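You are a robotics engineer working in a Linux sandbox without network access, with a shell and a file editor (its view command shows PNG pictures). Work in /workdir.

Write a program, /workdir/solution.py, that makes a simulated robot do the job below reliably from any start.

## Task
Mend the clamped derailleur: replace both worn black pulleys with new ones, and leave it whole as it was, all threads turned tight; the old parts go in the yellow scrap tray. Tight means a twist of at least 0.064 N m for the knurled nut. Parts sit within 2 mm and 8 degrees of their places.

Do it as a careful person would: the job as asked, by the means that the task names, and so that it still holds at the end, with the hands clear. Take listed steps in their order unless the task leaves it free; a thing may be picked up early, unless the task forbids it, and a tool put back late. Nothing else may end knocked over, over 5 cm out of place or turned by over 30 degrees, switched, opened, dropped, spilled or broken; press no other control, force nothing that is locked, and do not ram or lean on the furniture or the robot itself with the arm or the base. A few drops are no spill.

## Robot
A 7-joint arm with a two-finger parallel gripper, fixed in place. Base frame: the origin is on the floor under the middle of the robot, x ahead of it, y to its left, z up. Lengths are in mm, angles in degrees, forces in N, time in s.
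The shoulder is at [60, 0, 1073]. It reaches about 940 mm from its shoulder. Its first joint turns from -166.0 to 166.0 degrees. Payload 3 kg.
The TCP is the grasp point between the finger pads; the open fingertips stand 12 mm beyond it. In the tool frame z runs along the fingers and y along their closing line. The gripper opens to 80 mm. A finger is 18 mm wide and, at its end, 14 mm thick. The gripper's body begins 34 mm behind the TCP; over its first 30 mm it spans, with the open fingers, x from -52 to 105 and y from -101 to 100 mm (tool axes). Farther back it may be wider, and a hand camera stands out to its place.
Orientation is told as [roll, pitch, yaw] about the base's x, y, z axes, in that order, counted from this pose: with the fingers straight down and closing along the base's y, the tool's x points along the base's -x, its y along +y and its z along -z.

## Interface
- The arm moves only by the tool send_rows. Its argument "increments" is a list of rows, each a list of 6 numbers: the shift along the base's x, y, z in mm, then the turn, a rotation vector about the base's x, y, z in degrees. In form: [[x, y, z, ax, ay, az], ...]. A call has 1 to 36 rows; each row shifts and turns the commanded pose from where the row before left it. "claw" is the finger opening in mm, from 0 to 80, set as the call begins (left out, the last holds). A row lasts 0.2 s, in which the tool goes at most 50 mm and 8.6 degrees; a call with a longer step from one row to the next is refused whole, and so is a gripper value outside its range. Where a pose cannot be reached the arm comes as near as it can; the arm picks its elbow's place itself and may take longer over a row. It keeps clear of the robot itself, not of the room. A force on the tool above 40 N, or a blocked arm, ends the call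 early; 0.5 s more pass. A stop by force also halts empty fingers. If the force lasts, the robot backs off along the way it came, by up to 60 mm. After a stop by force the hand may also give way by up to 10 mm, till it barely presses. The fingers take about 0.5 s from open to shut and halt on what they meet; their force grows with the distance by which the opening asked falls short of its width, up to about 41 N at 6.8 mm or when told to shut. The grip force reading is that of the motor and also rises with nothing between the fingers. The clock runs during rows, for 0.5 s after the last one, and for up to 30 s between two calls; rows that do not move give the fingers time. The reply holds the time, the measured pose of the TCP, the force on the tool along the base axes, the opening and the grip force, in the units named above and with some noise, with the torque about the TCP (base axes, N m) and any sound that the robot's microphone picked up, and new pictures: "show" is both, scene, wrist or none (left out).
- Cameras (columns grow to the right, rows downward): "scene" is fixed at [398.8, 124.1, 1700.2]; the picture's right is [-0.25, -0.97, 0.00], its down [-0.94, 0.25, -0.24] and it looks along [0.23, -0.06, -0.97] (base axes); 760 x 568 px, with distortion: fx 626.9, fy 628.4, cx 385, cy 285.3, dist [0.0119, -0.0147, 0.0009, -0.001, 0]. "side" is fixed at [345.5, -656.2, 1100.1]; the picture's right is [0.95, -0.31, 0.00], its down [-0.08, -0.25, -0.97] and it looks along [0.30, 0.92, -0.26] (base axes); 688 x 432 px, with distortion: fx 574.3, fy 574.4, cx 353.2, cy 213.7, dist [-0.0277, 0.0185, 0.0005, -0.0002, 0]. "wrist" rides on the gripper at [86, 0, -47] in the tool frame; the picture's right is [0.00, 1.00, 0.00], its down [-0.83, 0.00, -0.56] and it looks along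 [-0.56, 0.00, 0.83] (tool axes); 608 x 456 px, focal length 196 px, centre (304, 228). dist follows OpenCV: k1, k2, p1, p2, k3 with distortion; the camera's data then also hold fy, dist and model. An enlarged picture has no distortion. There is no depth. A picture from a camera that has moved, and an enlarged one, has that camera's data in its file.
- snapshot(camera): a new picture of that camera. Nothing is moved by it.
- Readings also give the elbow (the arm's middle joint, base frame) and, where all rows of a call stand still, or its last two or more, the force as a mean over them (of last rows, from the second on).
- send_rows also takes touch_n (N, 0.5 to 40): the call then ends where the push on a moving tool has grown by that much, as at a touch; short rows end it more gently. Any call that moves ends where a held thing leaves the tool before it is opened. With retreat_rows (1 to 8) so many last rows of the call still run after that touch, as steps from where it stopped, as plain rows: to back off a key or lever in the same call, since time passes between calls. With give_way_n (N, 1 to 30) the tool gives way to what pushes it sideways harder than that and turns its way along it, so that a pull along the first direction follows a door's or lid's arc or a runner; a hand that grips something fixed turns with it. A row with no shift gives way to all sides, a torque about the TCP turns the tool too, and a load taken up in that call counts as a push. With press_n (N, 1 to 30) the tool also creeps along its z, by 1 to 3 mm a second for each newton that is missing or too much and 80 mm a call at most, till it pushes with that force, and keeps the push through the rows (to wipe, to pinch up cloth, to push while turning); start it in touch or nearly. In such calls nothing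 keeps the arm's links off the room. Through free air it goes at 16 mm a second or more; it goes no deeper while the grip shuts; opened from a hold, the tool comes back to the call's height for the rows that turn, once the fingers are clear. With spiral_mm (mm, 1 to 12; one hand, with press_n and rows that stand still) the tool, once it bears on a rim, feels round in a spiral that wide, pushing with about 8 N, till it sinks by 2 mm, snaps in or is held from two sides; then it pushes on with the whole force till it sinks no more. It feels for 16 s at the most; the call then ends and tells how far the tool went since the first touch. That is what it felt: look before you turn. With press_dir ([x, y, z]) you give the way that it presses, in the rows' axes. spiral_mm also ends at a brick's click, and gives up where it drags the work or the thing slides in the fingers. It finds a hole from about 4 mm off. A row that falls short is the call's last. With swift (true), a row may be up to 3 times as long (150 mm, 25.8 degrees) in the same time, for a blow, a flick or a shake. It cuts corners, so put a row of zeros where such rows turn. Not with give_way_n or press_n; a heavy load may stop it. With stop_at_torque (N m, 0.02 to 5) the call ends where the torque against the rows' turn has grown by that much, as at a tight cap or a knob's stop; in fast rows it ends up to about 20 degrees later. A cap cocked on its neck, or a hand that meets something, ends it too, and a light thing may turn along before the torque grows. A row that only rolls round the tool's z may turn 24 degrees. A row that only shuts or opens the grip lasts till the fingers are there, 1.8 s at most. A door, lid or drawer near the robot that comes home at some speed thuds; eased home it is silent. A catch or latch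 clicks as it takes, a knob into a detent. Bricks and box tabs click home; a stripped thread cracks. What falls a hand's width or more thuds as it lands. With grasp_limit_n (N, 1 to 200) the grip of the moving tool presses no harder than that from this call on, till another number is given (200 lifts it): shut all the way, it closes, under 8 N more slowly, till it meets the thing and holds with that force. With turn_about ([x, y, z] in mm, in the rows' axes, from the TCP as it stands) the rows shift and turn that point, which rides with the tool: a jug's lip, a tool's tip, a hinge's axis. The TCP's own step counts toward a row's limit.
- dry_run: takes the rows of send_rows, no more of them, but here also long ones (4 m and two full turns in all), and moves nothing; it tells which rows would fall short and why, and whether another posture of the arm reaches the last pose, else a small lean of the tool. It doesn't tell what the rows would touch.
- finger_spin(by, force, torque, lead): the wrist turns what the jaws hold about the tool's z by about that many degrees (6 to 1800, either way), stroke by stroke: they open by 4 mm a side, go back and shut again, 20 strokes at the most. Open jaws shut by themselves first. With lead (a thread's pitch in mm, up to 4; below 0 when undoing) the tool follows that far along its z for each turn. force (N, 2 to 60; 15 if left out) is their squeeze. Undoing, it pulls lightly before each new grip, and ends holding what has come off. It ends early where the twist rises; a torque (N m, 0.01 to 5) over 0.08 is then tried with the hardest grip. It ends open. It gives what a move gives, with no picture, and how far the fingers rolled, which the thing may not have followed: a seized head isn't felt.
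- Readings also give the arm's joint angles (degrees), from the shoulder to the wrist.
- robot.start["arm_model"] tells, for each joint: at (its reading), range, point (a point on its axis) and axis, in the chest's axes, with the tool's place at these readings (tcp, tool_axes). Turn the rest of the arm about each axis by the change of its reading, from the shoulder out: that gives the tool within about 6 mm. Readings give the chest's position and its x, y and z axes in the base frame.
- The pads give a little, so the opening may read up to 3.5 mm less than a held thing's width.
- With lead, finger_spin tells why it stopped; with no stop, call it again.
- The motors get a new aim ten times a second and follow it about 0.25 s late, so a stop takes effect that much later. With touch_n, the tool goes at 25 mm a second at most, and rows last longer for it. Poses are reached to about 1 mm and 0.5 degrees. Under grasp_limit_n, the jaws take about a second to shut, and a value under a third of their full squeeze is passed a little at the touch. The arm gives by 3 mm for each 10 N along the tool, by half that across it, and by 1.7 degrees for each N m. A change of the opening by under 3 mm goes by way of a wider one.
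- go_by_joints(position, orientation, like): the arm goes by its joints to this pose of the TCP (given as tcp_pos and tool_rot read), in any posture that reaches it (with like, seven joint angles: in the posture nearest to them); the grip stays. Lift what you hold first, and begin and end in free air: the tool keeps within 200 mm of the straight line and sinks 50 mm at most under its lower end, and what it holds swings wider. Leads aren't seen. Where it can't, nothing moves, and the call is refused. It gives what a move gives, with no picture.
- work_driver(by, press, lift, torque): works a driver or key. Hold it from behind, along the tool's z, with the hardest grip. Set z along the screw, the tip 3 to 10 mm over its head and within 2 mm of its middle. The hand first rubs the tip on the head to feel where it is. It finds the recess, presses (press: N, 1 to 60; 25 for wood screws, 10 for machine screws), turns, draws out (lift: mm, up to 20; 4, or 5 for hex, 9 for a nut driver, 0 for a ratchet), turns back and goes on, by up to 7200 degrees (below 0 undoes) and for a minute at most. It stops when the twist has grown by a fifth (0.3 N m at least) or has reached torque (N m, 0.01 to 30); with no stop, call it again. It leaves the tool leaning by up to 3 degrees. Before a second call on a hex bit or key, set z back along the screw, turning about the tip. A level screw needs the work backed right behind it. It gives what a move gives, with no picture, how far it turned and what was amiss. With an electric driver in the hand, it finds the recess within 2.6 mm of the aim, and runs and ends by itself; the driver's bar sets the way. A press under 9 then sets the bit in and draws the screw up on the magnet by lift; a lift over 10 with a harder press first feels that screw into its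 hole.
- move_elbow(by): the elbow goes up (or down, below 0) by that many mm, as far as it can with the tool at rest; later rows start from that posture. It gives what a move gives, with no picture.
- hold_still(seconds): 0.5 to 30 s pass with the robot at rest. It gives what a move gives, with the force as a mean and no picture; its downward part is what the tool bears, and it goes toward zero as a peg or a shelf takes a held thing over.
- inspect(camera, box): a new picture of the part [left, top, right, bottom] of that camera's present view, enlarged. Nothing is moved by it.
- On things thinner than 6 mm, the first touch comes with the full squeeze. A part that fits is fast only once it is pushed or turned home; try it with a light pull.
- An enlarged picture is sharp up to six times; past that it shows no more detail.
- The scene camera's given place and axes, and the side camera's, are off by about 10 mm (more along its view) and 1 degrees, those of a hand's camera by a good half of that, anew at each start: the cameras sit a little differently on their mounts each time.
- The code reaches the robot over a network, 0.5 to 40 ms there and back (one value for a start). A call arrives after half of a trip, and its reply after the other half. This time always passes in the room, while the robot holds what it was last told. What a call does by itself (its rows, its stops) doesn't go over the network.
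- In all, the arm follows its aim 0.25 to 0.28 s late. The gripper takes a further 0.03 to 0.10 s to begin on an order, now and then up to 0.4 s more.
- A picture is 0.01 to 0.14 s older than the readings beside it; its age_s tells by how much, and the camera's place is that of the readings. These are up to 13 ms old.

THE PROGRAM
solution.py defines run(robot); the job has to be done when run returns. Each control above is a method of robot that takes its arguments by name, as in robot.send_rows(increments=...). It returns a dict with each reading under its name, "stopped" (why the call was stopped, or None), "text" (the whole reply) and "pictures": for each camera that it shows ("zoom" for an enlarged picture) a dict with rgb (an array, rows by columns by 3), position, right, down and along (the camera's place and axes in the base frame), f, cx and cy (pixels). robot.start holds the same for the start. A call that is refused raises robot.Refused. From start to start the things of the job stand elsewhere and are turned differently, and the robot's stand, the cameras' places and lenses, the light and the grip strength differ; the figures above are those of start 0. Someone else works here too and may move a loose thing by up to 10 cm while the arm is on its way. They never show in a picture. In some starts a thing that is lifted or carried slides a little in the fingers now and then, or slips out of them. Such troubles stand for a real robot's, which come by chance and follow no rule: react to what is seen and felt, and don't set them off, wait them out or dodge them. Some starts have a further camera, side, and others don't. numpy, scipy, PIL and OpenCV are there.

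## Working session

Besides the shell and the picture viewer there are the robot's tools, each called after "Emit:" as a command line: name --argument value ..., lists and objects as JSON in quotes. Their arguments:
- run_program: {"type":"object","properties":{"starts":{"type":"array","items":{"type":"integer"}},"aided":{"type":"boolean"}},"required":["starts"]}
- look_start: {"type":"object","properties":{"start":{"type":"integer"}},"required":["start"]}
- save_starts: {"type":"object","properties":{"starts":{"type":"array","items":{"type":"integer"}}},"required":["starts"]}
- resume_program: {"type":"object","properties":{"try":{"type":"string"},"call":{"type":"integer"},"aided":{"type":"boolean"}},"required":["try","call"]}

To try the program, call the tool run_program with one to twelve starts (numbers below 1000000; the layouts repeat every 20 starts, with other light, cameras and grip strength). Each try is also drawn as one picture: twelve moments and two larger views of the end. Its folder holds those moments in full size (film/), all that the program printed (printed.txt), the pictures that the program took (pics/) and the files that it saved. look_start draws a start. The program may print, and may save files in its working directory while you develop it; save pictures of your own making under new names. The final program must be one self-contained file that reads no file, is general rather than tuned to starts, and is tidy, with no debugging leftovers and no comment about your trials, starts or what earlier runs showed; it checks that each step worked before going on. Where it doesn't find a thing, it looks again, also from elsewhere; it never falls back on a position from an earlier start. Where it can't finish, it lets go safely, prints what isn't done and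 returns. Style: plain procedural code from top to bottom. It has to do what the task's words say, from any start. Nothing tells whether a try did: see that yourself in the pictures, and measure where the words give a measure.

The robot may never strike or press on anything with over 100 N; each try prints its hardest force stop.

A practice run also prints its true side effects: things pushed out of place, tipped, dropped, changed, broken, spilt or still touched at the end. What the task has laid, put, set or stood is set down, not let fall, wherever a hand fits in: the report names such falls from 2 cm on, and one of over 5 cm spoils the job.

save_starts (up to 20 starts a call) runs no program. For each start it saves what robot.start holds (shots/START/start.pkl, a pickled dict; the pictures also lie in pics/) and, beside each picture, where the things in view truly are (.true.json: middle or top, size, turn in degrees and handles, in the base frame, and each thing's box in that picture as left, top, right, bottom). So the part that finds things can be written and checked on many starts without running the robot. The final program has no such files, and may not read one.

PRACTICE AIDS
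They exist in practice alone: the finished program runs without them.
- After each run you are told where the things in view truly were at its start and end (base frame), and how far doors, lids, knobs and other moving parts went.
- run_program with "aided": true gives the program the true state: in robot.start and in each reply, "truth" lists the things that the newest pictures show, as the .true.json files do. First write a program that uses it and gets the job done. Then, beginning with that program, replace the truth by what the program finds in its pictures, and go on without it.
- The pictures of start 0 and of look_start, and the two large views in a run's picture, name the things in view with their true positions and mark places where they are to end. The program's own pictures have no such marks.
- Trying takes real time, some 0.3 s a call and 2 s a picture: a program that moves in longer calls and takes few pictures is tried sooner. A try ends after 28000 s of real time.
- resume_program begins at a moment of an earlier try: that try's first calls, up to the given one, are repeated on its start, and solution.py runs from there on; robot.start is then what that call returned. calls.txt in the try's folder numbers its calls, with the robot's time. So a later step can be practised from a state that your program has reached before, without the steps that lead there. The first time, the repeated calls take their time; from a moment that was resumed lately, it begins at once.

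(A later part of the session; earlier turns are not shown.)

View /tmp/m0.png

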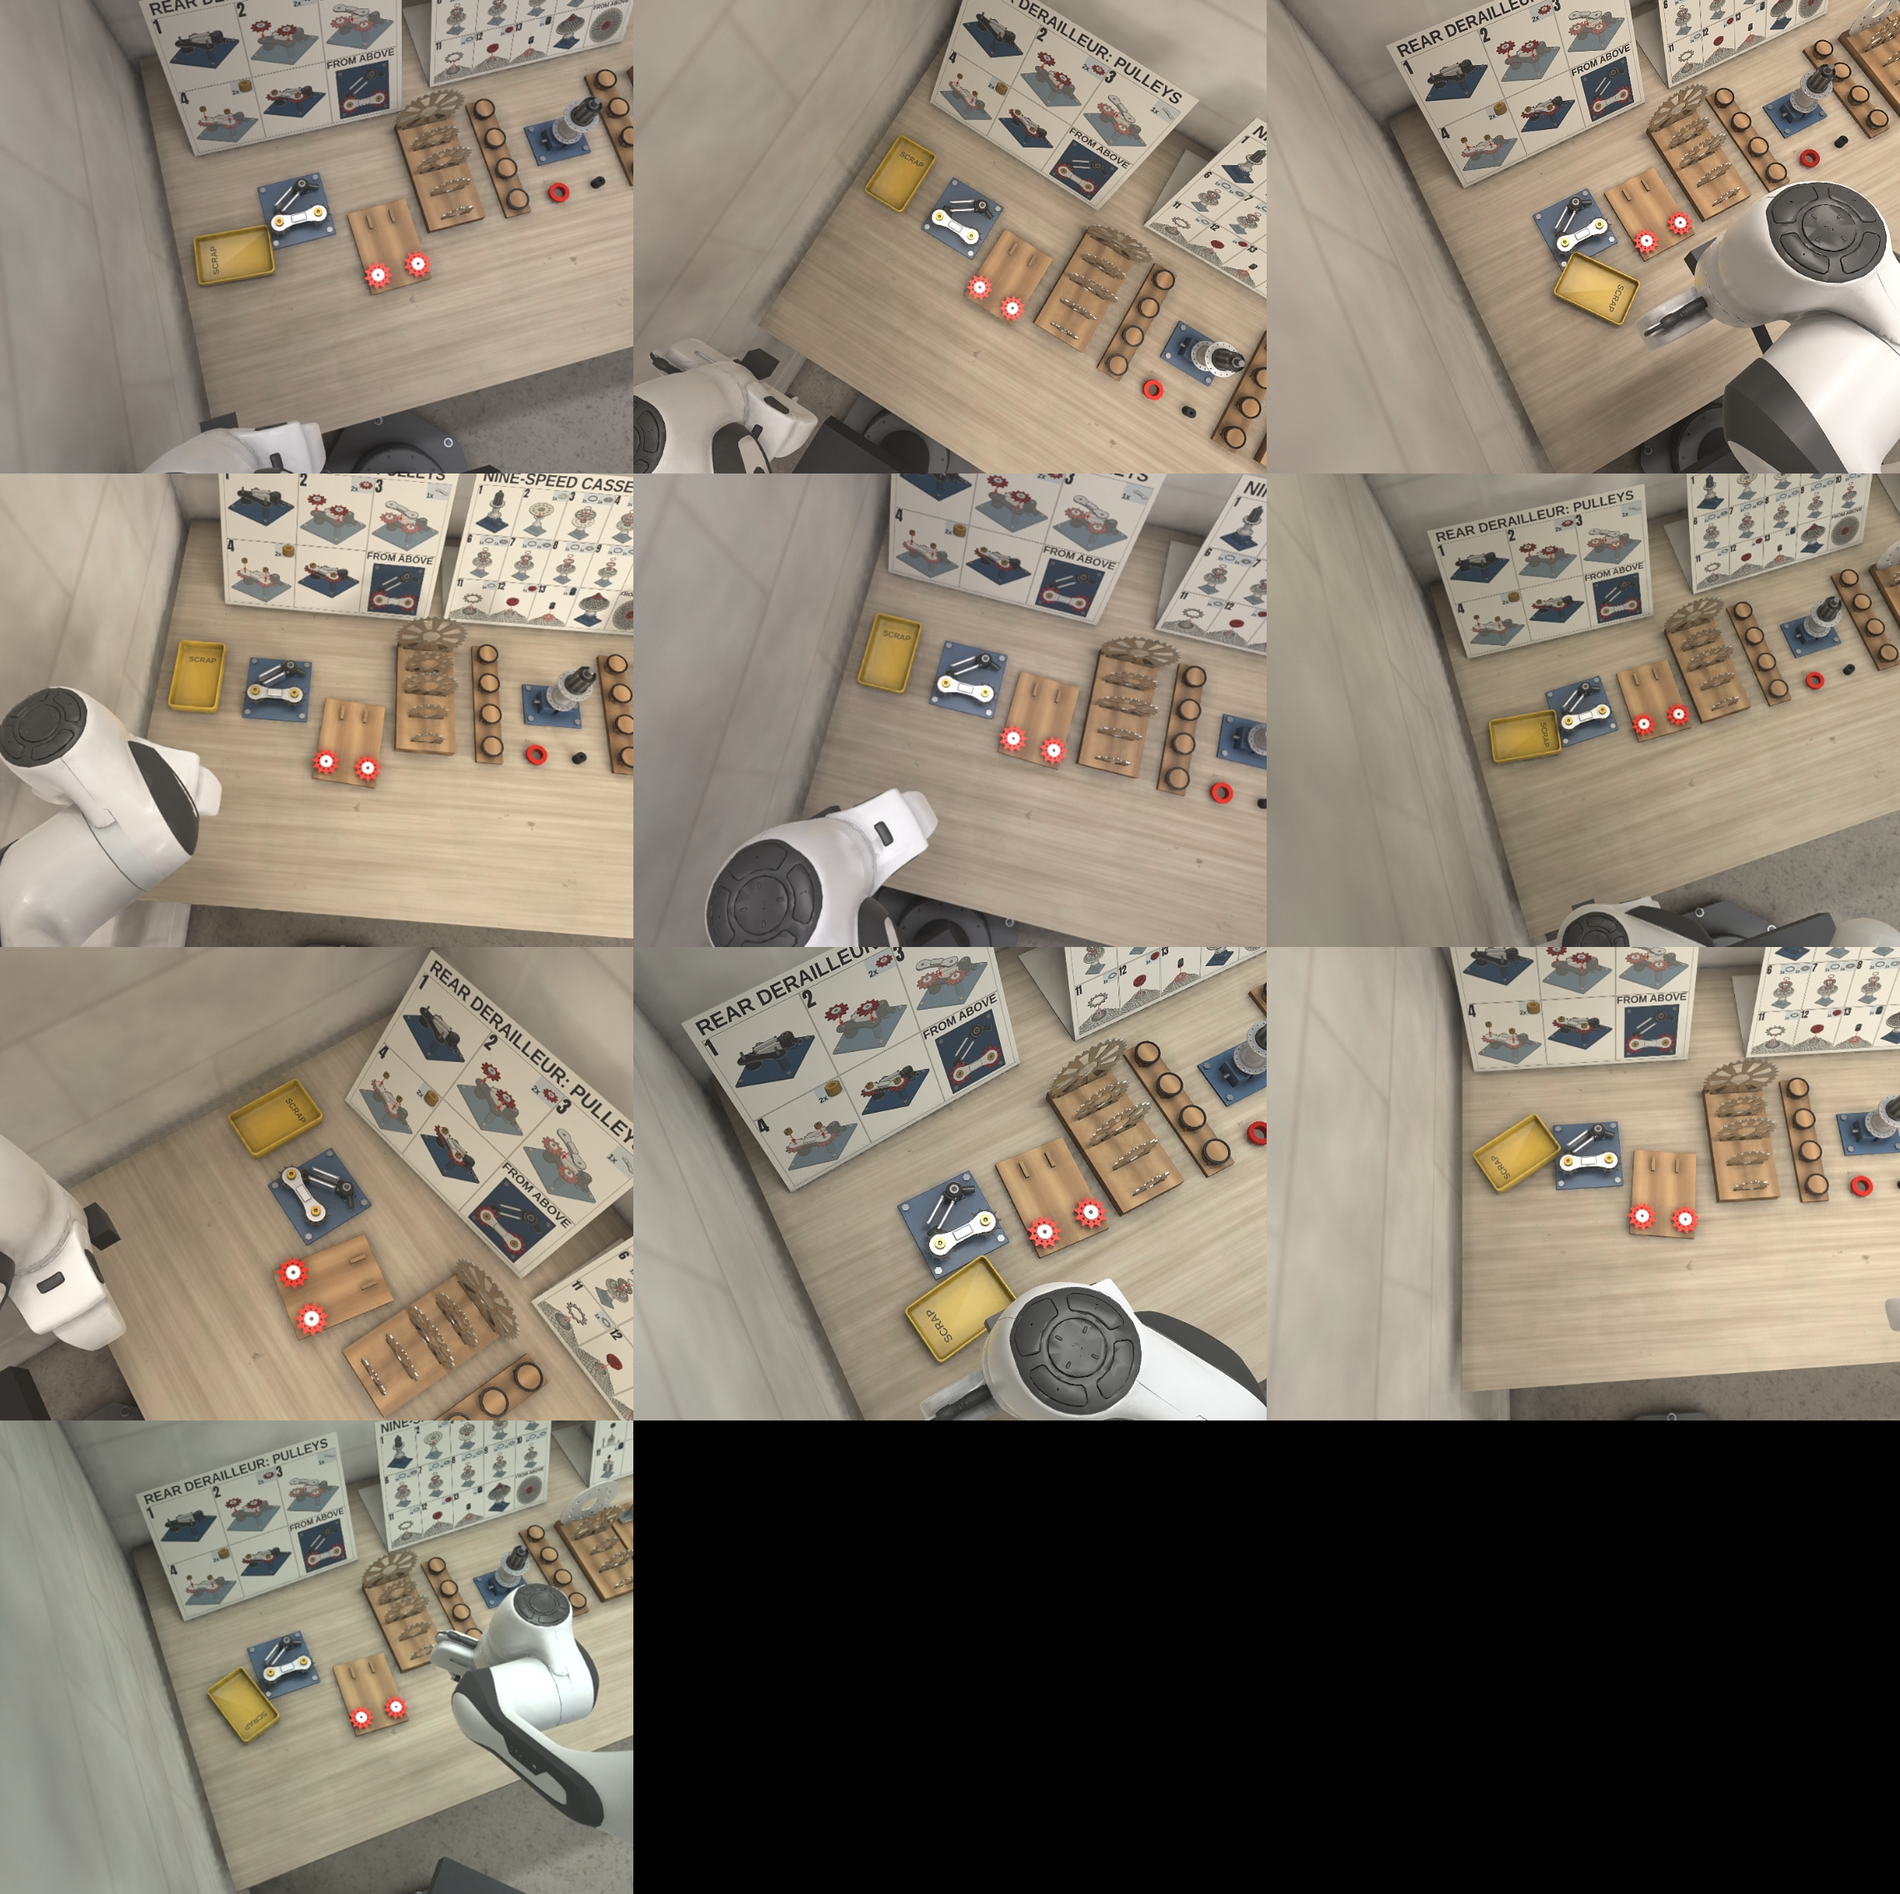

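View /tmp/m1.png

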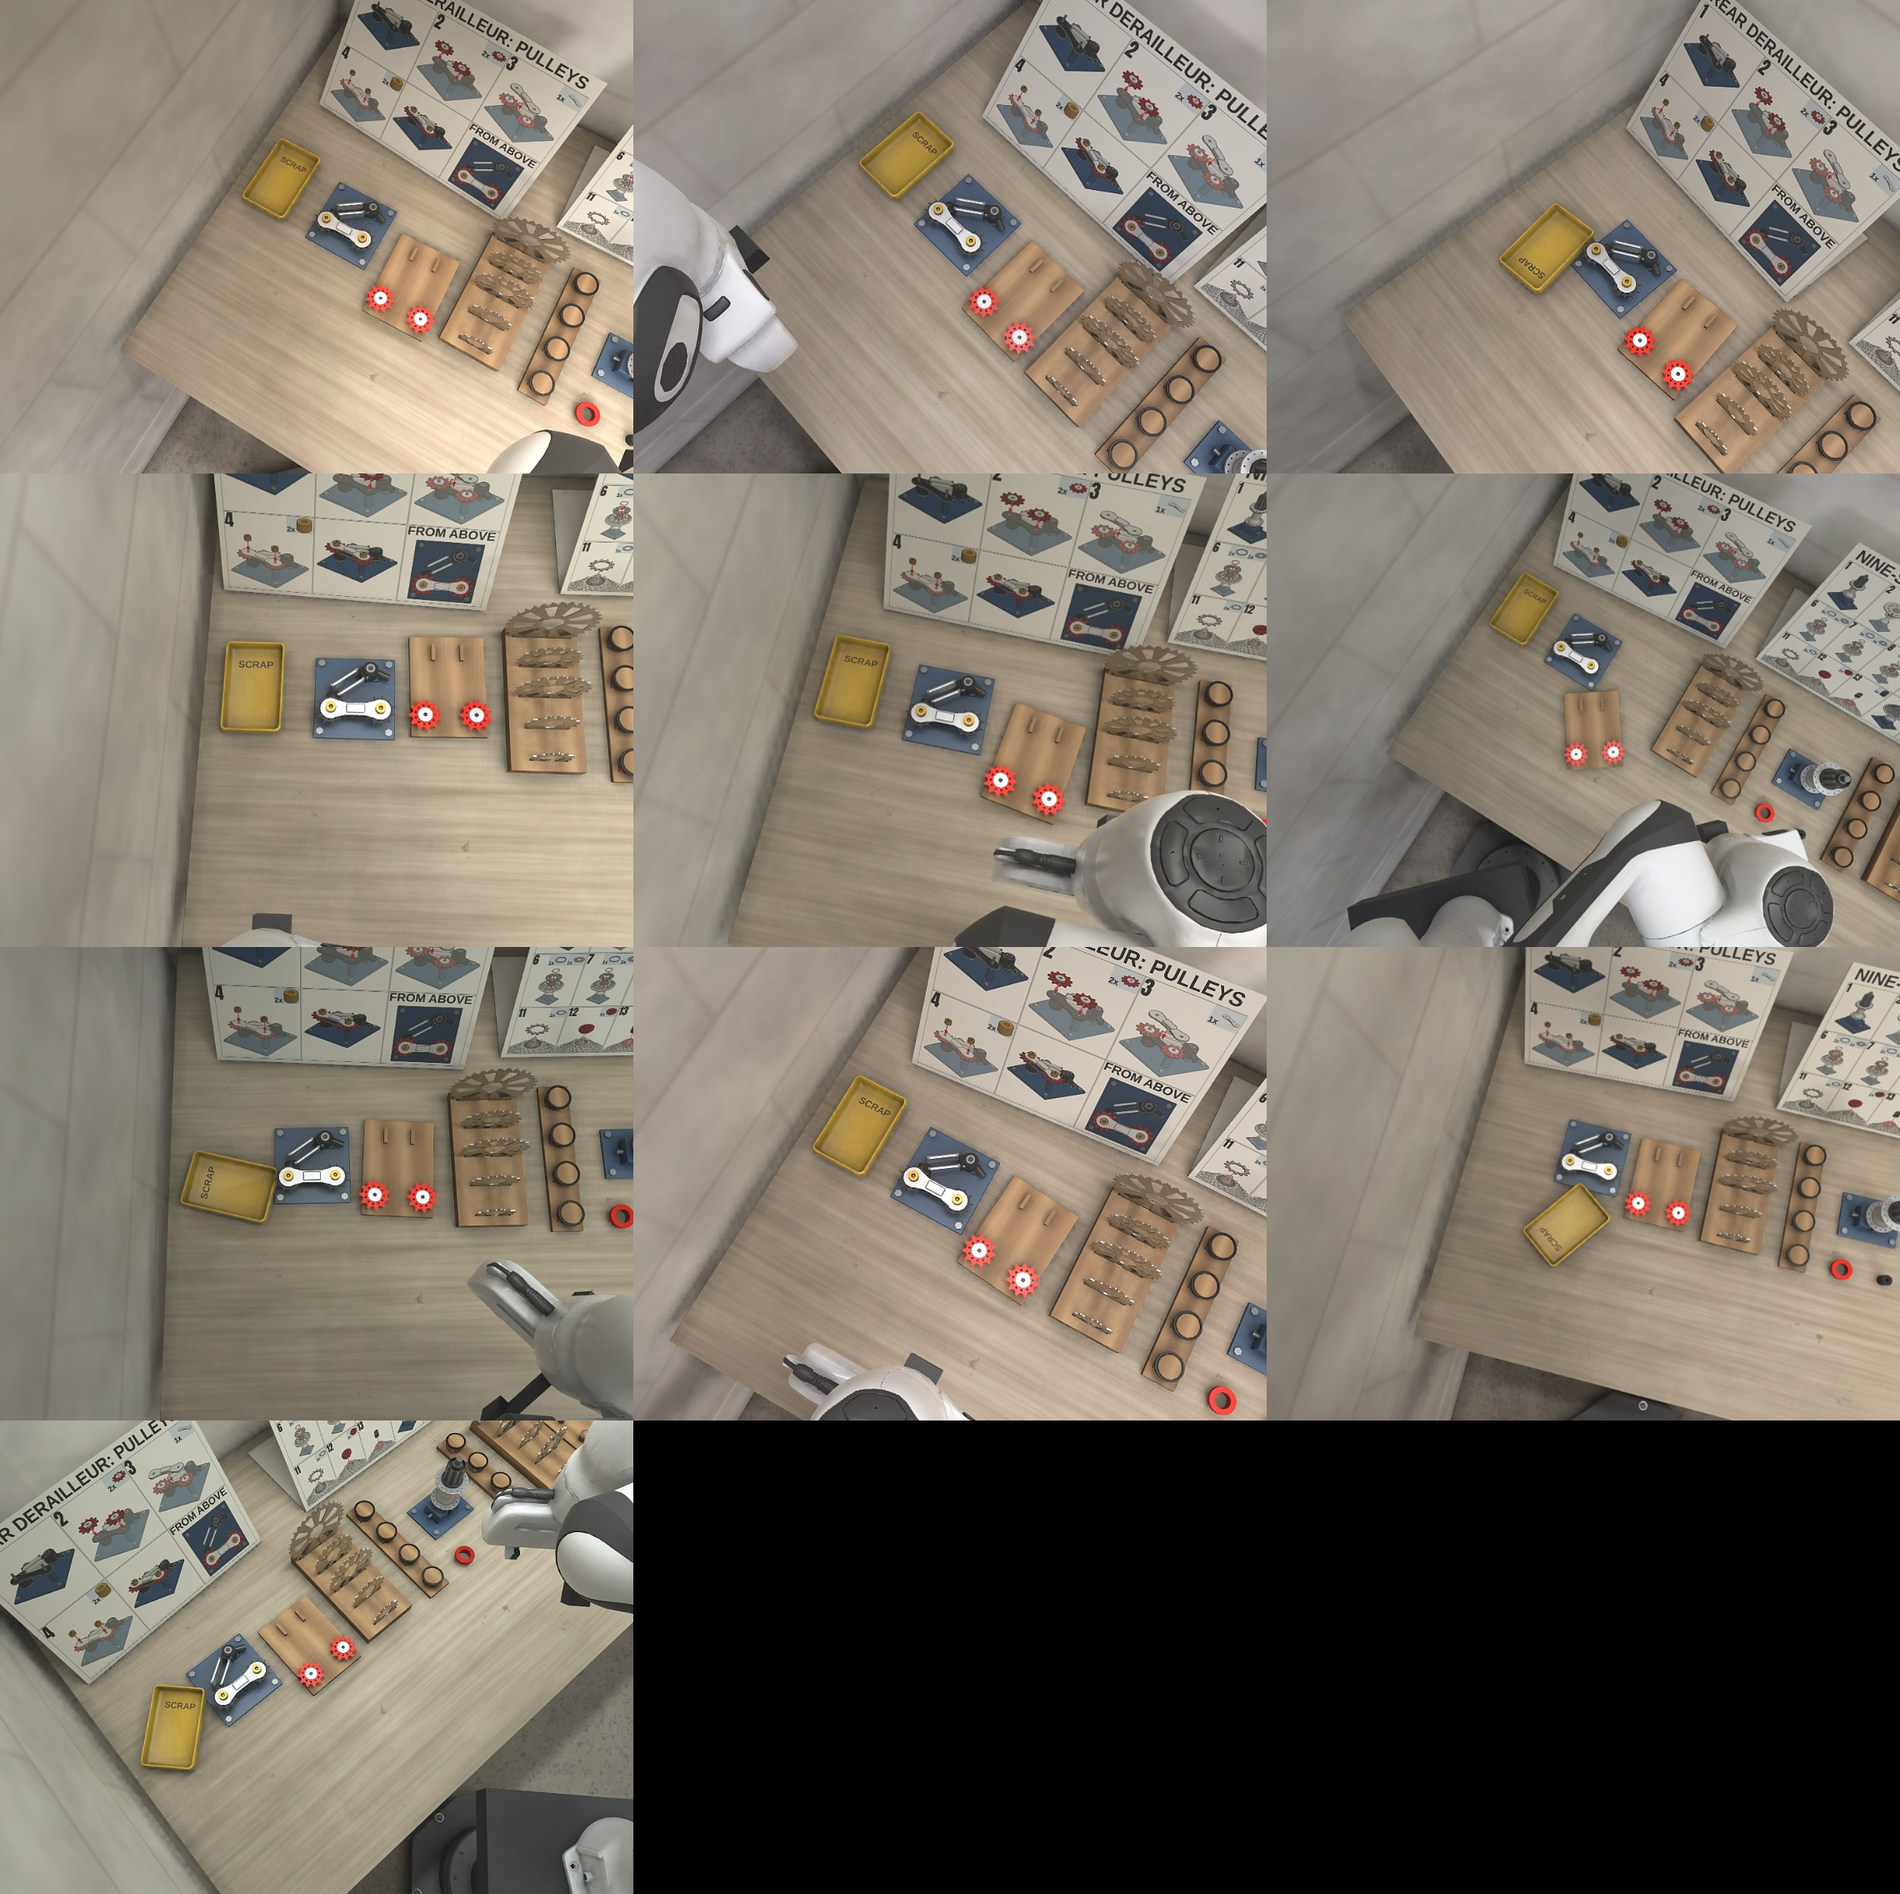

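```bash
cd /workdir; python3 -c "
import json,pickle
for i in range(20):
    t=json.load(open(f'shots/{i}/pics/000_scene.true.json'))['things']
    s=pickle.load(open(f'shots/{i}/start.pkl','rb'))
    print(i,s['tcp_pos'],s['tool_rot'],s['chest position'],s['arm_model']['point'][0],list(s['pictures']), s['pictures']['scene']['position'], s['pictures']['scene']['rgb'].shape, s['pictures']['wrist']['f'],s['pictures']['wrist']['rgb'].shape)
    for x in t:
        if 'centre' in x: print('    ',x['name'],x['centre'],x['size'],x['yaw'],x['tilt'],x['foot_top_z'])
"
```

```text
0 [331.5, 242.1, 1052.4] [0.0, 0.0, 0.0] [-0.2, -0.1, 1073.1] [60.0, 0.0, 0.0] ['scene', 'wrist', 'side'] [ 398.8  124.1 1700.2] (568, 760, 3) 195.6 (456, 608, 3)
     cage plate [668.0, 95.0, 795.0] [102.0, 30.0, 8.0] -90.0 0 [791.0, 799.0]
     new red pulley [536.0, -18.0, 762.0] [49.0, 49.0, 8.0] -89.0 0 [758.0, 766.0]
     new red pulley [537.0, -94.0, 762.0] [49.0, 49.0, 8.0] -89.0 0 [758.0, 766.0]
     knurled nut [668.0, 131.0, 798.0] [15.0, 15.0, 10.0] -90.0 0 [793.0, 803.0]
     knurled nut [668.0, 59.0, 798.0] [15.0, 15.0, 10.0] -90.0 0 [793.0, 803.0]
     worn black pulley [668.0, 131.0, 787.0] [49.0, 49.0, 8.0] -90.0 0 [783.0, 791.0]
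     worn black pulley [668.0, 59.0, 787.0] [49.0, 49.0, 8.0] -90.0 0 [783.0, 791.0]
     yellow scrap tray [639.0, 226.0, 756.0] [90.0, 140.0, 26.0] -5.0 2 [740.0, 772.0]
1 [255.4, 293.5, 1022.1] [0.0, 0.0, 0.0] [-0.1, 0.1, 1073.0] [60.0, 0.0, 0.0] ['scene', 'wrist', 'side'] [ 491.4  128.3 1697.4] (568, 760, 3) 195.6 (456, 608, 3)
     cage plate [618.0, 195.0, 795.0] [102.0, 30.0, 8.0] -90.0 0 [791.0, 799.0]
     new red pulley [544.0, 93.0, 762.0] [49.0, 49.0, 8.0] -91.0 0 [758.0, 766.0]
     new red pulley [543.0, 17.0, 762.0] [49.0, 49.0, 8.0] -91.0 0 [758.0, 766.0]
     knurled nut [618.0, 231.0, 798.0] [15.0, 15.0, 10.0] -90.0 0 [793.0, 803.0]
     knurled nut [618.0, 159.0, 798.0] [15.0, 15.0, 10.0] -90.0 0 [793.0, 803.0]
     worn black pulley [618.0, 231.0, 787.0] [49.0, 49.0, 8.0] -90.0 0 [783.0, 791.0]
     worn black pulley [618.0, 159.0, 787.0] [49.0, 49.0, 8.0] -90.0 0 [783.0, 791.0]
2 [400.2, 91.8, 1087.1] [0.0, 0.0, 0.0] [-0.0, -0.2, 1073.1] [60.0, 0.0, 0.0] ['scene', 'wrist', 'side'] [ 390.3  263.9 1665.4] (568, 760, 3) 195.6 (456, 608, 3)
     cage plate [618.0, 145.0, 795.0] [102.0, 30.0, 8.0] -90.0 0 [791.0, 799.0]
     new red pulley [557.0, 38.0, 762.0] [49.0, 49.0, 8.0] -89.0 0 [758.0, 766.0]
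     new red pulley [557.0, -37.0, 762.0] [49.0, 49.0, 8.0] -89.0 0 [758.0, 766.0]
     knurled nut [618.0, 181.0, 798.0] [15.0, 15.0, 10.0] -90.0 0 [793.0, 803.0]
     knurled nut [618.0, 109.0, 798.0] [15.0, 15.0, 10.0] -90.0 0 [793.0, 803.0]
     worn black pulley [618.0, 181.0, 787.0] [49.0, 49.0, 8.0] -90.0 0 [783.0, 791.0]
     worn black pulley [618.0, 109.0, 787.0] [49.0, 49.0, 8.0] -90.0 0 [783.0, 791.0]
     yellow scrap tray [522.0, 165.0, 756.0] [90.0, 140.0, 26.0] 126.0 2 [740.0, 773.0]
     peg board [607.0, 1.0, 751.0] [116.0, 160.0, 23.0] -89.0 0 [740.0, 763.0]
     shiny fourteen-tooth sprocket [558.0, -140.0, 777.0] [61.0, 61.0, 2.0] -90.0 88 [746.0, 807.0]
     shiny eighteen-tooth sprocket [606.0, -140.0, 785.0] [77.0, 77.0, 2.0] -90.0 88 [746.0, 823.0]
     shiny twenty-five-tooth sprocket [655.0, -140.0, 799.0] [105.0, 105.0, 2.0] -90.0 88 [746.0, 851.0]
3 [409.3, 318.5, 1019.7] [0.0, 0.0, 0.0] [0.1, 0.0, 1073.1] [60.0, 0.0, 0.0] ['scene', 'wrist', 'side'] [ 288.2  108.  1674.5] (568, 760, 3) 195.6 (456, 608, 3)
     cage plate [668.0, 195.0, 795.0] [102.0, 30.0, 8.0] -90.0 0 [791.0, 799.0]
     new red pulley [554.0, 92.0, 762.0] [49.0, 49.0, 8.0] -95.0 0 [758.0, 766.0]
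     new red pulley [548.0, 16.0, 762.0] [49.0, 49.0, 8.0] -95.0 0 [758.0, 766.0]
     knurled nut [668.0, 231.0, 798.0] [15.0, 15.0, 10.0] -90.0 0 [793.0, 803.0]
     knurled nut [668.0, 159.0, 798.0] [15.0, 15.0, 10.0] -90.0 0 [793.0, 803.0]
     worn black pulley [668.0, 231.0, 787.0] [49.0, 49.0, 8.0] -90.0 0 [783.0, 791.0]
     worn black pulley [668.0, 159.0, 787.0] [49.0, 49.0, 8.0] -90.0 0 [783.0, 791.0]
     yellow scrap tray [708.0, 350.0, 753.0] [90.0, 140.0, 26.0] -90.0 0 [740.0, 766.0]
     peg board [601.0, 50.0, 751.0] [116.0, 160.0, 23.0] -95.0 0 [740.0, 763.0]
4 [355.5, -126.7, 1066.6] [0.0, 0.0, 0.0] [-0.1, 0.1, 1073.1] [60.0, 0.0, 0.0] ['scene', 'wrist', 'side'] [ 347.4 -252.5 1669.8] (568, 760, 3) 195.6 (456, 608, 3)
     cage plate [504.0, -370.0, 795.0] [102.0, 30.0, 8.0] -135.0 0 [791.0, 799.0]
     new red pulley [386.0, -401.0, 762.0] [49.0, 49.0, 8.0] -138.0 0 [758.0, 766.0]
     new red pulley [329.0, -452.0, 762.0] [49.0, 49.0, 8.0] -138.0 0 [758.0, 766.0]
     knurled nut [530.0, -344.0, 798.0] [15.0, 15.0, 10.0] -135.0 0 [793.0, 803.0]
     knurled nut [479.0, -395.0, 798.0] [15.0, 15.0, 10.0] -135.0 0 [793.0, 803.0]
     worn black pulley [530.0, -344.0, 787.0] [49.0, 49.0, 8.0] -135.0 0 [783.0, 791.0]
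     worn black pulley [479.0, -395.0, 787.0] [49.0, 49.0, 8.0] -135.0 0 [783.0, 791.0]
5 [266.0, 312.8, 1040.7] [0.0, 0.0, 0.0] [-0.1, 0.0, 1073.2] [60.0, 0.0, 0.0] ['scene', 'wrist', 'side'] [ 286.6  309.7 2032. ] (568, 760, 3) 195.6 (456, 608, 3)
     cage plate [668.0, 195.0, 795.0] [102.0, 30.0, 8.0] -90.0 0 [791.0, 799.0]
     new red pulley [623.0, 83.0, 762.0] [49.0, 49.0, 8.0] -92.0 0 [758.0, 766.0]
     new red pulley [621.0, 7.0, 762.0] [49.0, 49.0, 8.0] -92.0 0 [758.0, 766.0]
     knurled nut [668.0, 231.0, 798.0] [15.0, 15.0, 10.0] -90.0 0 [793.0, 803.0]
     knurled nut [668.0, 159.0, 798.0] [15.0, 15.0, 10.0] -90.0 0 [793.0, 803.0]
     worn black pulley [668.0, 231.0, 787.0] [49.0, 49.0, 8.0] -90.0 0 [783.0, 791.0]
     worn black pulley [668.0, 159.0, 787.0] [49.0, 49.0, 8.0] -90.0 0 [783.0, 791.0]
6 [381.5, 168.4, 1055.2] [0.0, 0.0, 0.0] [-0.0, -0.1, 1073.0] [60.0, 0.0, 0.0] ['scene', 'wrist', 'side'] [ 513.   -96.9 1669.9] (568, 760, 3) 195.6 (456, 608, 3)
     cage plate [668.0, 195.0, 795.0] [102.0, 30.0, 8.0] -90.0 0 [791.0, 799.0]
     new red pulley [591.0, 103.0, 762.0] [49.0, 49.0, 8.0] -100.0 0 [758.0, 766.0]
     new red pulley [577.0, 28.0, 762.0] [49.0, 49.0, 8.0] -100.0 0 [758.0, 766.0]
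     knurled nut [668.0, 231.0, 798.0] [15.0, 15.0, 10.0] -90.0 0 [793.0, 803.0]
     knurled nut [668.0, 159.0, 798.0] [15.0, 15.0, 10.0] -90.0 0 [793.0, 803.0]
     worn black pulley [668.0, 231.0, 787.0] [49.0, 49.0, 8.0] -90.0 0 [783.0, 791.0]
     worn black pulley [668.0, 159.0, 787.0] [49.0, 49.0, 8.0] -90.0 0 [783.0, 791.0]
     peg board [634.0, 57.0, 751.0] [116.0, 160.0, 23.0] -100.0 0 [740.0, 763.0]
     shiny fourteen-tooth sprocket [608.0, -90.0, 777.0] [61.0, 61.0, 2.0] -90.0 88 [746.0, 807.0]
7 [421.7, 239.7, 1024.7] [0.0, 0.0, 0.0] [0.1, -0.2, 1073.0] [60.0, 0.0, 0.0] ['scene', 'wrist', 'side'] [ 433.   307.5 1667.1] (568, 760, 3) 195.6 (456, 608, 3)
     cage plate [618.0, 195.0, 795.0] [102.0, 30.0, 8.0] -90.0 0 [791.0, 799.0]
     new red pulley [570.0, 84.0, 762.0] [49.0, 49.0, 8.0] -94.0 0 [758.0, 766.0]
     new red pulley [564.0, 8.0, 762.0] [49.0, 49.0, 8.0] -94.0 0 [758.0, 766.0]
     knurled nut [618.0, 231.0, 798.0] [15.0, 15.0, 10.0] -90.0 0 [793.0, 803.0]
     knurled nut [618.0, 159.0, 798.0] [15.0, 15.0, 10.0] -90.0 0 [793.0, 803.0]
     worn black pulley [618.0, 231.0, 787.0] [49.0, 49.0, 8.0] -90.0 0 [783.0, 791.0]
     worn black pulley [618.0, 159.0, 787.0] [49.0, 49.0, 8.0] -90.0 0 [783.0, 791.0]
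     yellow scrap tray [530.0, 242.0, 753.0] [90.0, 140.0, 26.0] 8.0 0 [740.0, 766.0]
     peg board [617.0, 42.0, 751.0] [116.0, 160.0, 23.0] -94.0 0 [740.0, 763.0]
     shiny fourteen-tooth sprocket [558.0, -90.0, 777.0] [61.0, 61.0, 2.0] -90.0 88 [746.0, 807.0]
     shiny eighteen-tooth sprocket [606.0, -90.0, 785.0] [77.0, 77.0, 2.0] -90.0 88 [746.0, 823.0]
8 [411.2, -214.7, 1048.9] [0.0, 0.0, 0.0] [0.0, -0.1, 1072.9] [60.0, 0.0, 0.0] ['scene', 'wrist', 'side'] [ 390.7  219.8 1716.5] (568, 760, 3) 195.6 (456, 608, 3)
     cage plate [718.0, 195.0, 795.0] [102.0, 30.0, 8.0] -90.0 0 [791.0, 799.0]
     new red pulley [620.0, 106.0, 762.0] [49.0, 49.0, 8.0] -98.0 0 [758.0, 766.0]
     new red pulley [609.0, 31.0, 762.0] [49.0, 49.0, 8.0] -98.0 0 [758.0, 766.0]
     knurled nut [718.0, 231.0, 798.0] [15.0, 15.0, 10.0] -90.0 0 [793.0, 803.0]
     knurled nut [718.0, 159.0, 798.0] [15.0, 15.0, 10.0] -90.0 0 [793.0, 803.0]
     worn black pulley [718.0, 231.0, 787.0] [49.0, 49.0, 8.0] -90.0 0 [783.0, 791.0]
     worn black pulley [718.0, 159.0, 787.0] [49.0, 49.0, 8.0] -90.0 0 [783.0, 791.0]
     sprocket spacer [657.0, -212.0, 767.0] [42.0, 42.0, 3.0] -90.0 0 [766.0, 769.0]
     shiny fourteen-tooth sprocket [658.0, -90.0, 777.0] [61.0, 61.0, 2.0] -90.0 88 [746.0, 807.0]
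     lockring [653.0, -300.0, 747.0] [38.0, 38.0, 14.0] -90.0 0 [740.0, 754.0]
     shiny eighteen-tooth sprocket [706.0, -90.0, 785.0] [77.0, 77.0, 2.0] -90.0 88 [746.0, 823.0]
     axle end cap [653.0, -380.0, 750.0] [19.0, 19.0, 20.0] -90.0 0 [740.0, 760.0]
     sprocket spacer [721.0, -212.0, 767.0] [42.0, 42.0, 3.0] -90.0 0 [766.0, 769.0]
     shiny twenty-five-tooth sprocket [755.0, -90.0, 799.0] [105.0, 105.0, 2.0] -90.0 88 [746.0, 851.0]
9 [390.3, 288.4, 1029.4] [0.0, 0.0, 0.0] [-0.0, -0.1, 1072.9] [60.0, 0.0, 0.0] ['scene', 'wrist', 'side'] [ -62.2  388.8 1984.3] (568, 760, 3) 195.6 (456, 608, 3)
     cage plate [370.0, 646.0, 795.0] [102.0, 30.0, 8.0] -45.0 0 [791.0, 799.0]
     new red pulley [345.0, 467.0, 762.0] [49.0, 49.0, 8.0] -48.0 0 [758.0, 766.0]
     new red pulley [395.0, 410.0, 762.0] [49.0, 49.0, 8.0] -48.0 0 [758.0, 766.0]
     knurled nut [344.0, 671.0, 798.0] [15.0, 15.0, 10.0] -45.0 0 [793.0, 803.0]
     knurled nut [395.0, 620.0, 798.0] [15.0, 15.0, 10.0] -45.0 0 [793.0, 803.0]
     worn black pulley [344.0, 671.0, 787.0] [49.0, 49.0, 8.0] -45.0 0 [783.0, 791.0]
     worn black pulley [395.0, 620.0, 787.0] [49.0, 49.0, 8.0] -45.0 0 [783.0, 791.0]
     shiny fourteen-tooth sprocket [529.0, 402.0, 777.0] [61.0, 61.0, 2.0] -45.0 88 [746.0, 807.0]
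     shiny eighteen-tooth sprocket [563.0, 436.0, 785.0] [77.0, 77.0, 2.0] -45.0 88 [746.0, 823.0]
     peg board [407.0, 472.0, 751.0] [116.0, 160.0, 23.0] -48.0 0 [740.0, 763.0]
     sprocket spacer [614.0, 315.0, 767.0] [42.0, 42.0, 3.0] -45.0 0 [766.0, 769.0]
     shiny twenty-five-tooth sprocket [597.0, 470.0, 799.0] [105.0, 105.0, 2.0] -45.0 88 [746.0, 851.0]
     sprocket spacer [660.0, 360.0, 767.0] [42.0, 42.0, 3.0] -45.0 0 [766.0, 769.0]
     slotted block [596.0, 469.0, 751.0] [110.0, 224.0, 22.0] -45.0 0 [740.0, 762.0]
     shiny twenty-two-tooth sprocket [631.0, 504.0, 793.0] [93.0, 93.0, 2.0] -45.0 88 [746.0, 839.0]
10 [395.7, -166.8, 1101.2] [0.0, 0.0, 0.0] [0.0, -0.0, 1073.0] [60.0, 0.0, 0.0] ['scene', 'wrist', 'side'] [ 322.4  104.5 1711.4] (568, 760, 3) 195.6 (456, 608, 3)
     cage plate [618.0, 245.0, 795.0] [102.0, 30.0, 8.0] -90.0 0 [791.0, 799.0]
     new red pulley [549.0, 133.0, 762.0] [49.0, 49.0, 8.0] -88.0 0 [758.0, 766.0]
     new red pulley [551.0, 57.0, 762.0] [49.0, 49.0, 8.0] -88.0 0 [758.0, 766.0]
     knurled nut [618.0, 281.0, 798.0] [15.0, 15.0, 10.0] -90.0 0 [793.0, 803.0]
     knurled nut [618.0, 209.0, 798.0] [15.0, 15.0, 10.0] -90.0 0 [793.0, 803.0]
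     worn black pulley [618.0, 281.0, 787.0] [49.0, 49.0, 8.0] -90.0 0 [783.0, 791.0]
     worn black pulley [618.0, 209.0, 787.0] [49.0, 49.0, 8.0] -90.0 0 [783.0, 791.0]
     sprocket spacer [557.0, -162.0, 767.0] [42.0, 42.0, 3.0] -90.0 0 [766.0, 769.0]
     shiny fourteen-tooth sprocket [558.0, -40.0, 777.0] [61.0, 61.0, 2.0] -90.0 88 [746.0, 807.0]
     lockring [553.0, -250.0, 747.0] [38.0, 38.0, 14.0] -90.0 0 [740.0, 754.0]
     shiny eighteen-tooth sprocket [606.0, -40.0, 785.0] [77.0, 77.0, 2.0] -90.0 88 [746.0, 823.0]
     sprocket spacer [621.0, -162.0, 767.0] [42.0, 42.0, 3.0] -90.0 0 [766.0, 769.0]
     axle end cap [553.0, -330.0, 750.0] [19.0, 19.0, 20.0] -90.0 0 [740.0, 760.0]
     shiny twenty-five-tooth sprocket [655.0, -40.0, 799.0] [105.0, 105.0, 2.0] -90.0 88 [746.0, 851.0]
     peg board [653.0, -162.0, 754.0] [50.0, 244.0, 29.0] -90.0 0 [740.0, 769.0]
11 [391.9, 286.0, 1068.2] [0.0, 0.0, 0.0] [-0.1, 0.1, 1073.1] [60.0, 0.0, 0.0] ['scene', 'wrist', 'side'] [ 471.3   33.5 1668.5] (568, 760, 3) 195.6 (456, 608, 3)
     cage plate [668.0, 245.0, 795.0] [102.0, 30.0, 8.0] -90.0 0 [791.0, 799.0]
     new red pulley [622.0, 133.0, 762.0] [49.0, 49.0, 8.0] -90.0 0 [758.0, 766.0]
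     new red pulley [622.0, 57.0, 762.0] [49.0, 49.0, 8.0] -90.0 0 [758.0, 766.0]
     knurled nut [668.0, 281.0, 798.0] [15.0, 15.0, 10.0] -90.0 0 [793.0, 803.0]
     knurled nut [668.0, 209.0, 798.0] [15.0, 15.0, 10.0] -90.0 0 [793.0, 803.0]
     worn black pulley [668.0, 281.0, 787.0] [49.0, 49.0, 8.0] -90.0 0 [783.0, 791.0]
     worn black pulley [668.0, 209.0, 787.0] [49.0, 49.0, 8.0] -90.0 0 [783.0, 791.0]
12 [412.0, -21.2, 1042.8] [0.0, 0.0, 0.0] [-0.2, -0.1, 1073.1] [60.0, 0.0, 0.0] ['scene', 'wrist', 'side'] [ 344.7  142.5 1712.8] (568, 760, 3) 195.6 (456, 608, 3)
     cage plate [618.0, 395.0, 795.0] [102.0, 30.0, 8.0] -90.0 0 [791.0, 799.0]
     new red pulley [579.0, 283.0, 762.0] [49.0, 49.0, 8.0] -84.0 0 [758.0, 766.0]
     new red pulley [588.0, 208.0, 762.0] [49.0, 49.0, 8.0] -84.0 0 [758.0, 766.0]
     knurled nut [618.0, 431.0, 798.0] [15.0, 15.0, 10.0] -90.0 0 [793.0, 803.0]
     knurled nut [618.0, 359.0, 798.0] [15.0, 15.0, 10.0] -90.0 0 [793.0, 803.0]
     worn black pulley [618.0, 431.0, 787.0] [49.0, 49.0, 8.0] -90.0 0 [783.0, 791.0]
     worn black pulley [618.0, 359.0, 787.0] [49.0, 49.0, 8.0] -90.0 0 [783.0, 791.0]
     sprocket spacer [557.0, -12.0, 767.0] [42.0, 42.0, 3.0] -90.0 0 [766.0, 769.0]
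     shiny fourteen-tooth sprocket [558.0, 110.0, 777.0] [61.0, 61.0, 2.0] -90.0 88 [746.0, 807.0]
     lockring [553.0, -100.0, 747.0] [38.0, 38.0, 14.0] -90.0 0 [740.0, 754.0]
     sprocket spacer [621.0, -12.0, 767.0] [42.0, 42.0, 3.0] -90.0 0 [766.0, 769.0]
     shiny eighteen-tooth sprocket [606.0, 110.0, 785.0] [77.0, 77.0, 2.0] -90.0 88 [746.0, 823.0]
     axle end cap [553.0, -180.0, 750.0] [19.0, 19.0, 20.0] -90.0 0 [740.0, 760.0]
     shiny twenty-five-tooth sprocket [655.0, 110.0, 799.0] [105.0, 105.0, 2.0] -90.0 88 [746.0, 851.0]
     peg board [653.0, -12.0, 754.0] [50.0, 244.0, 29.0] -90.0 0 [740.0, 769.0]
13 [293.7, 375.3, 1029.2] [0.0, 0.0, 0.0] [0.1, 0.1, 1073.0] [60.0, 0.0, 0.0] ['scene', 'wrist', 'side'] [ 380.   308.  1671.1] (568, 760, 3) 195.6 (456, 608, 3)
     cage plate [618.0, 295.0, 795.0] [102.0, 30.0, 8.0] -90.0 0 [791.0, 799.0]
     new red pulley [620.0, 190.0, 762.0] [49.0, 49.0, 8.0] -89.0 0 [758.0, 766.0]
     new red pulley [621.0, 114.0, 762.0] [49.0, 49.0, 8.0] -89.0 0 [758.0, 766.0]
     knurled nut [618.0, 331.0, 798.0] [15.0, 15.0, 10.0] -90.0 0 [793.0, 803.0]
     knurled nut [618.0, 259.0, 798.0] [15.0, 15.0, 10.0] -90.0 0 [793.0, 803.0]
     worn black pulley [618.0, 331.0, 787.0] [49.0, 49.0, 8.0] -90.0 0 [783.0, 791.0]
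     worn black pulley [618.0, 259.0, 787.0] [49.0, 49.0, 8.0] -90.0 0 [783.0, 791.0]
14 [397.2, 2.7, 1081.8] [0.0, 0.0, 0.0] [-0.1, 0.0, 1073.0] [60.0, 0.0, 0.0] ['scene', 'wrist', 'side'] [ 350.3  132.4 1676.7] (568, 760, 3) 195.6 (456, 608, 3)
     cage plate [618.0, 195.0, 795.0] [102.0, 30.0, 8.0] -90.0 0 [791.0, 799.0]
     new red pulley [547.0, 96.0, 762.0] [49.0, 49.0, 8.0] -100.0 0 [758.0, 766.0]
     new red pulley [534.0, 21.0, 762.0] [49.0, 49.0, 8.0] -100.0 0 [758.0, 766.0]
     knurled nut [618.0, 231.0, 798.0] [15.0, 15.0, 10.0] -90.0 0 [793.0, 803.0]
     knurled nut [618.0, 159.0, 798.0] [15.0, 15.0, 10.0] -90.0 0 [793.0, 803.0]
     worn black pulley [618.0, 231.0, 787.0] [49.0, 49.0, 8.0] -90.0 0 [783.0, 791.0]
     worn black pulley [618.0, 159.0, 787.0] [49.0, 49.0, 8.0] -90.0 0 [783.0, 791.0]
     shiny fourteen-tooth sprocket [558.0, -90.0, 777.0] [61.0, 61.0, 2.0] -90.0 88 [746.0, 807.0]
     shiny eighteen-tooth sprocket [606.0, -90.0, 785.0] [77.0, 77.0, 2.0] -90.0 88 [746.0, 823.0]
     peg board [590.0, 50.0, 751.0] [116.0, 160.0, 23.0] -100.0 0 [740.0, 763.0]
     shiny twenty-five-tooth sprocket [655.0, -90.0, 799.0] [105.0, 105.0, 2.0] -90.0 88 [746.0, 851.0]
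     sprocket spacer [557.0, -212.0, 767.0] [42.0, 42.0, 3.0] -90.0 0 [766.0, 769.0]
     slotted block [653.0, -90.0, 751.0] [110.0, 224.0, 22.0] -90.0 0 [740.0, 762.0]
     shiny twenty-two-tooth sprocket [702.0, -90.0, 793.0] [93.0, 93.0, 2.0] -90.0 88 [746.0, 839.0]
     sprocket spacer [621.0, -212.0, 767.0] [42.0, 42.0, 3.0] -90.0 0 [766.0, 769.0]
15 [147.0, -442.7, 1001.9] [0.0, 0.0, 0.0] [-0.1, 0.1, 1072.8] [60.0, 0.0, 0.0] ['scene', 'wrist', 'side'] [ 296.9 -273.2 1705.7] (568, 760, 3) 195.6 (456, 608, 3)
     cage plate [540.0, -334.0, 795.0] [102.0, 30.0, 8.0] -135.0 0 [791.0, 799.0]
     new red pulley [349.0, -290.0, 762.0] [49.0, 49.0, 8.0] -100.0 0 [758.0, 766.0]
     new red pulley [336.0, -365.0, 762.0] [49.0, 49.0, 8.0] -100.0 0 [758.0, 766.0]
     knurled nut [565.0, -309.0, 798.0] [15.0, 15.0, 10.0] -135.0 0 [793.0, 803.0]
     knurled nut [514.0, -360.0, 798.0] [15.0, 15.0, 10.0] -135.0 0 [793.0, 803.0]
     worn black pulley [565.0, -309.0, 787.0] [49.0, 49.0, 8.0] -135.0 0 [783.0, 791.0]
     worn black pulley [514.0, -360.0, 787.0] [49.0, 49.0, 8.0] -135.0 0 [783.0, 791.0]
     shiny fourteen-tooth sprocket [295.0, -493.0, 777.0] [61.0, 61.0, 2.0] -135.0 88 [746.0, 807.0]
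     sprocket spacer [209.0, -579.0, 767.0] [42.0, 42.0, 3.0] -135.0 0 [766.0, 769.0]
     shiny eighteen-tooth sprocket [330.0, -528.0, 785.0] [77.0, 77.0, 2.0] -135.0 88 [746.0, 823.0]
     sprocket spacer [254.0, -624.0, 767.0] [42.0, 42.0, 3.0] -135.0 0 [766.0, 769.0]
     lockring [144.0, -639.0, 747.0] [38.0, 38.0, 14.0] -135.0 0 [740.0, 754.0]
     shiny twenty-five-tooth sprocket [364.0, -562.0, 799.0] [105.0, 105.0, 2.0] -135.0 88 [746.0, 851.0]
     peg board [276.0, -647.0, 754.0] [50.0, 244.0, 29.0] -135.0 0 [740.0, 769.0]
     slotted block [363.0, -561.0, 751.0] [110.0, 224.0, 22.0] -135.0 0 [740.0, 762.0]
16 [372.0, 311.3, 1030.9] [0.0, 0.0, 0.0] [-0.1, 0.2, 1073.0] [60.0, 0.0, 0.0] ['scene', 'wrist', 'side'] [ 232.2  503.3 1661.1] (568, 760, 3) 195.6 (456, 608, 3)
     cage plate [370.0, 646.0, 795.0] [102.0, 30.0, 8.0] -45.0 0 [791.0, 799.0]
     new red pulley [422.0, 558.0, 762.0] [49.0, 49.0, 8.0] -49.0 0 [758.0, 766.0]
     new red pulley [472.0, 500.0, 762.0] [49.0, 49.0, 8.0] -49.0 0 [758.0, 766.0]
     knurled nut [344.0, 671.0, 798.0] [15.0, 15.0, 10.0] -45.0 0 [793.0, 803.0]
     knurled nut [395.0, 620.0, 798.0] [15.0, 15.0, 10.0] -45.0 0 [793.0, 803.0]
     worn black pulley [344.0, 671.0, 787.0] [49.0, 49.0, 8.0] -45.0 0 [783.0, 791.0]
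     worn black pulley [395.0, 620.0, 787.0] [49.0, 49.0, 8.0] -45.0 0 [783.0, 791.0]
     shiny fourteen-tooth sprocket [529.0, 402.0, 777.0] [61.0, 61.0, 2.0] -45.0 88 [746.0, 807.0]
     shiny eighteen-tooth sprocket [563.0, 436.0, 785.0] [77.0, 77.0, 2.0] -45.0 88 [746.0, 823.0]
     sprocket spacer [614.0, 315.0, 767.0] [42.0, 42.0, 3.0] -45.0 0 [766.0, 769.0]
     shiny twenty-five-tooth sprocket [597.0, 470.0, 799.0] [105.0, 105.0, 2.0] -45.0 88 [746.0, 851.0]
     slotted block [596.0, 469.0, 751.0] [110.0, 224.0, 22.0] -45.0 0 [740.0, 762.0]
     sprocket spacer [660.0, 360.0, 767.0] [42.0, 42.0, 3.0] -45.0 0 [766.0, 769.0]
     peg board [485.0, 562.0, 751.0] [116.0, 160.0, 23.0] -49.0 0 [740.0, 763.0]
     shiny twenty-two-tooth sprocket [631.0, 504.0, 793.0] [93.0, 93.0, 2.0] -45.0 88 [746.0, 839.0]
17 [411.6, 132.1, 1038.4] [0.0, 0.0, 0.0] [-0.0, 0.0, 1073.0] [60.0, 0.0, 0.0] ['scene', 'wrist', 'side'] [ 485.7  127.8 1687.1] (568, 760, 3) 195.6 (456, 608, 3)
     cage plate [668.0, 245.0, 795.0] [102.0, 30.0, 8.0] -90.0 0 [791.0, 799.0]
     new red pulley [623.0, 148.0, 762.0] [49.0, 49.0, 8.0] -95.0 0 [758.0, 766.0]
     new red pulley [616.0, 72.0, 762.0] [49.0, 49.0, 8.0] -95.0 0 [758.0, 766.0]
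     knurled nut [668.0, 281.0, 798.0] [15.0, 15.0, 10.0] -90.0 0 [793.0, 803.0]
     knurled nut [668.0, 209.0, 798.0] [15.0, 15.0, 10.0] -90.0 0 [793.0, 803.0]
     worn black pulley [668.0, 281.0, 787.0] [49.0, 49.0, 8.0] -90.0 0 [783.0, 791.0]
     worn black pulley [668.0, 209.0, 787.0] [49.0, 49.0, 8.0] -90.0 0 [783.0, 791.0]
     shiny fourteen-tooth sprocket [608.0, -40.0, 777.0] [61.0, 61.0, 2.0] -90.0 88 [746.0, 807.0]
     peg board [670.0, 105.0, 751.0] [116.0, 160.0, 23.0] -95.0 0 [740.0, 763.0]
     shiny eighteen-tooth sprocket [656.0, -40.0, 785.0] [77.0, 77.0, 2.0] -90.0 88 [746.0, 823.0]
     shiny twenty-five-tooth sprocket [705.0, -40.0, 799.0] [105.0, 105.0, 2.0] -90.0 88 [746.0, 851.0]
     slotted block [703.0, -40.0, 751.0] [110.0, 224.0, 22.0] -90.0 0 [740.0, 762.0]
     sprocket spacer [607.0, -162.0, 767.0] [42.0, 42.0, 3.0] -90.0 0 [766.0, 769.0]
18 [356.0, -157.4, 1041.9] [0.0, 0.0, 0.0] [0.0, -0.1, 1073.1] [60.0, 0.0, 0.0] ['scene', 'wrist', 'side'] [ 493.5  255.2 1752. ] (568, 760, 3) 195.6 (456, 608, 3)
     cage plate [718.0, 295.0, 795.0] [102.0, 30.0, 8.0] -90.0 0 [791.0, 799.0]
     new red pulley [679.0, 192.0, 762.0] [49.0, 49.0, 8.0] -90.0 0 [758.0, 766.0]
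     new red pulley [680.0, 116.0, 762.0] [49.0, 49.0, 8.0] -90.0 0 [758.0, 766.0]
     knurled nut [718.0, 331.0, 798.0] [15.0, 15.0, 10.0] -90.0 0 [793.0, 803.0]
     knurled nut [718.0, 259.0, 798.0] [15.0, 15.0, 10.0] -90.0 0 [793.0, 803.0]
     worn black pulley [718.0, 331.0, 787.0] [49.0, 49.0, 8.0] -90.0 0 [783.0, 791.0]
     worn black pulley [718.0, 259.0, 787.0] [49.0, 49.0, 8.0] -90.0 0 [783.0, 791.0]
     sprocket spacer [657.0, -112.0, 767.0] [42.0, 42.0, 3.0] -90.0 0 [766.0, 769.0]
     lockring [653.0, -200.0, 747.0] [38.0, 38.0, 14.0] -90.0 0 [740.0, 754.0]
     axle end cap [653.0, -280.0, 750.0] [19.0, 19.0, 20.0] -90.0 0 [740.0, 760.0]
     shiny fourteen-tooth sprocket [658.0, 10.0, 777.0] [61.0, 61.0, 2.0] -90.0 88 [746.0, 807.0]
19 [433.6, 217.8, 1055.6] [0.0, 0.0, 0.0] [0.2, 0.1, 1073.0] [60.0, 0.0, 0.0] ['scene', 'wrist', 'side'] [  49.5  494.1 1670.8] (568, 760, 3) 195.6 (456, 608, 3)
     cage plate [299.0, 646.0, 795.0] [102.0, 30.0, 8.0] -45.0 0 [791.0, 799.0]
     new red pulley [334.0, 528.0, 762.0] [49.0, 49.0, 8.0] -45.0 0 [758.0, 766.0]
     new red pulley [388.0, 474.0, 762.0] [49.0, 49.0, 8.0] -45.0 0 [758.0, 766.0]
     knurled nut [274.0, 671.0, 798.0] [15.0, 15.0, 10.0] -45.0 0 [793.0, 803.0]
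     knurled nut [325.0, 620.0, 798.0] [15.0, 15.0, 10.0] -45.0 0 [793.0, 803.0]
     worn black pulley [274.0, 671.0, 787.0] [49.0, 49.0, 8.0] -45.0 0 [783.0, 791.0]
     worn black pulley [325.0, 620.0, 787.0] [49.0, 49.0, 8.0] -45.0 0 [783.0, 791.0]
     sprocket spacer [544.0, 315.0, 767.0] [42.0, 42.0, 3.0] -45.0 0 [766.0, 769.0]
     shiny fourteen-tooth sprocket [458.0, 402.0, 777.0] [61.0, 61.0, 2.0] -45.0 88 [746.0, 807.0]
     lockring [603.0, 250.0, 747.0] [38.0, 38.0, 14.0] -45.0 0 [740.0, 754.0]
     shiny eighteen-tooth sprocket [492.0, 436.0, 785.0] [77.0, 77.0, 2.0] -45.0 88 [746.0, 823.0]
     sprocket spacer [589.0, 360.0, 767.0] [42.0, 42.0, 3.0] -45.0 0 [766.0, 769.0]
     shiny twenty-five-tooth sprocket [527.0, 470.0, 799.0] [105.0, 105.0, 2.0] -45.0 88 [746.0, 851.0]
     axle end cap [660.0, 193.0, 750.0] [19.0, 19.0, 20.0] -45.0 0 [740.0, 760.0]
     peg board [612.0, 383.0, 754.0] [50.0, 244.0, 29.0] -45.0 0 [740.0, 769.0]
```

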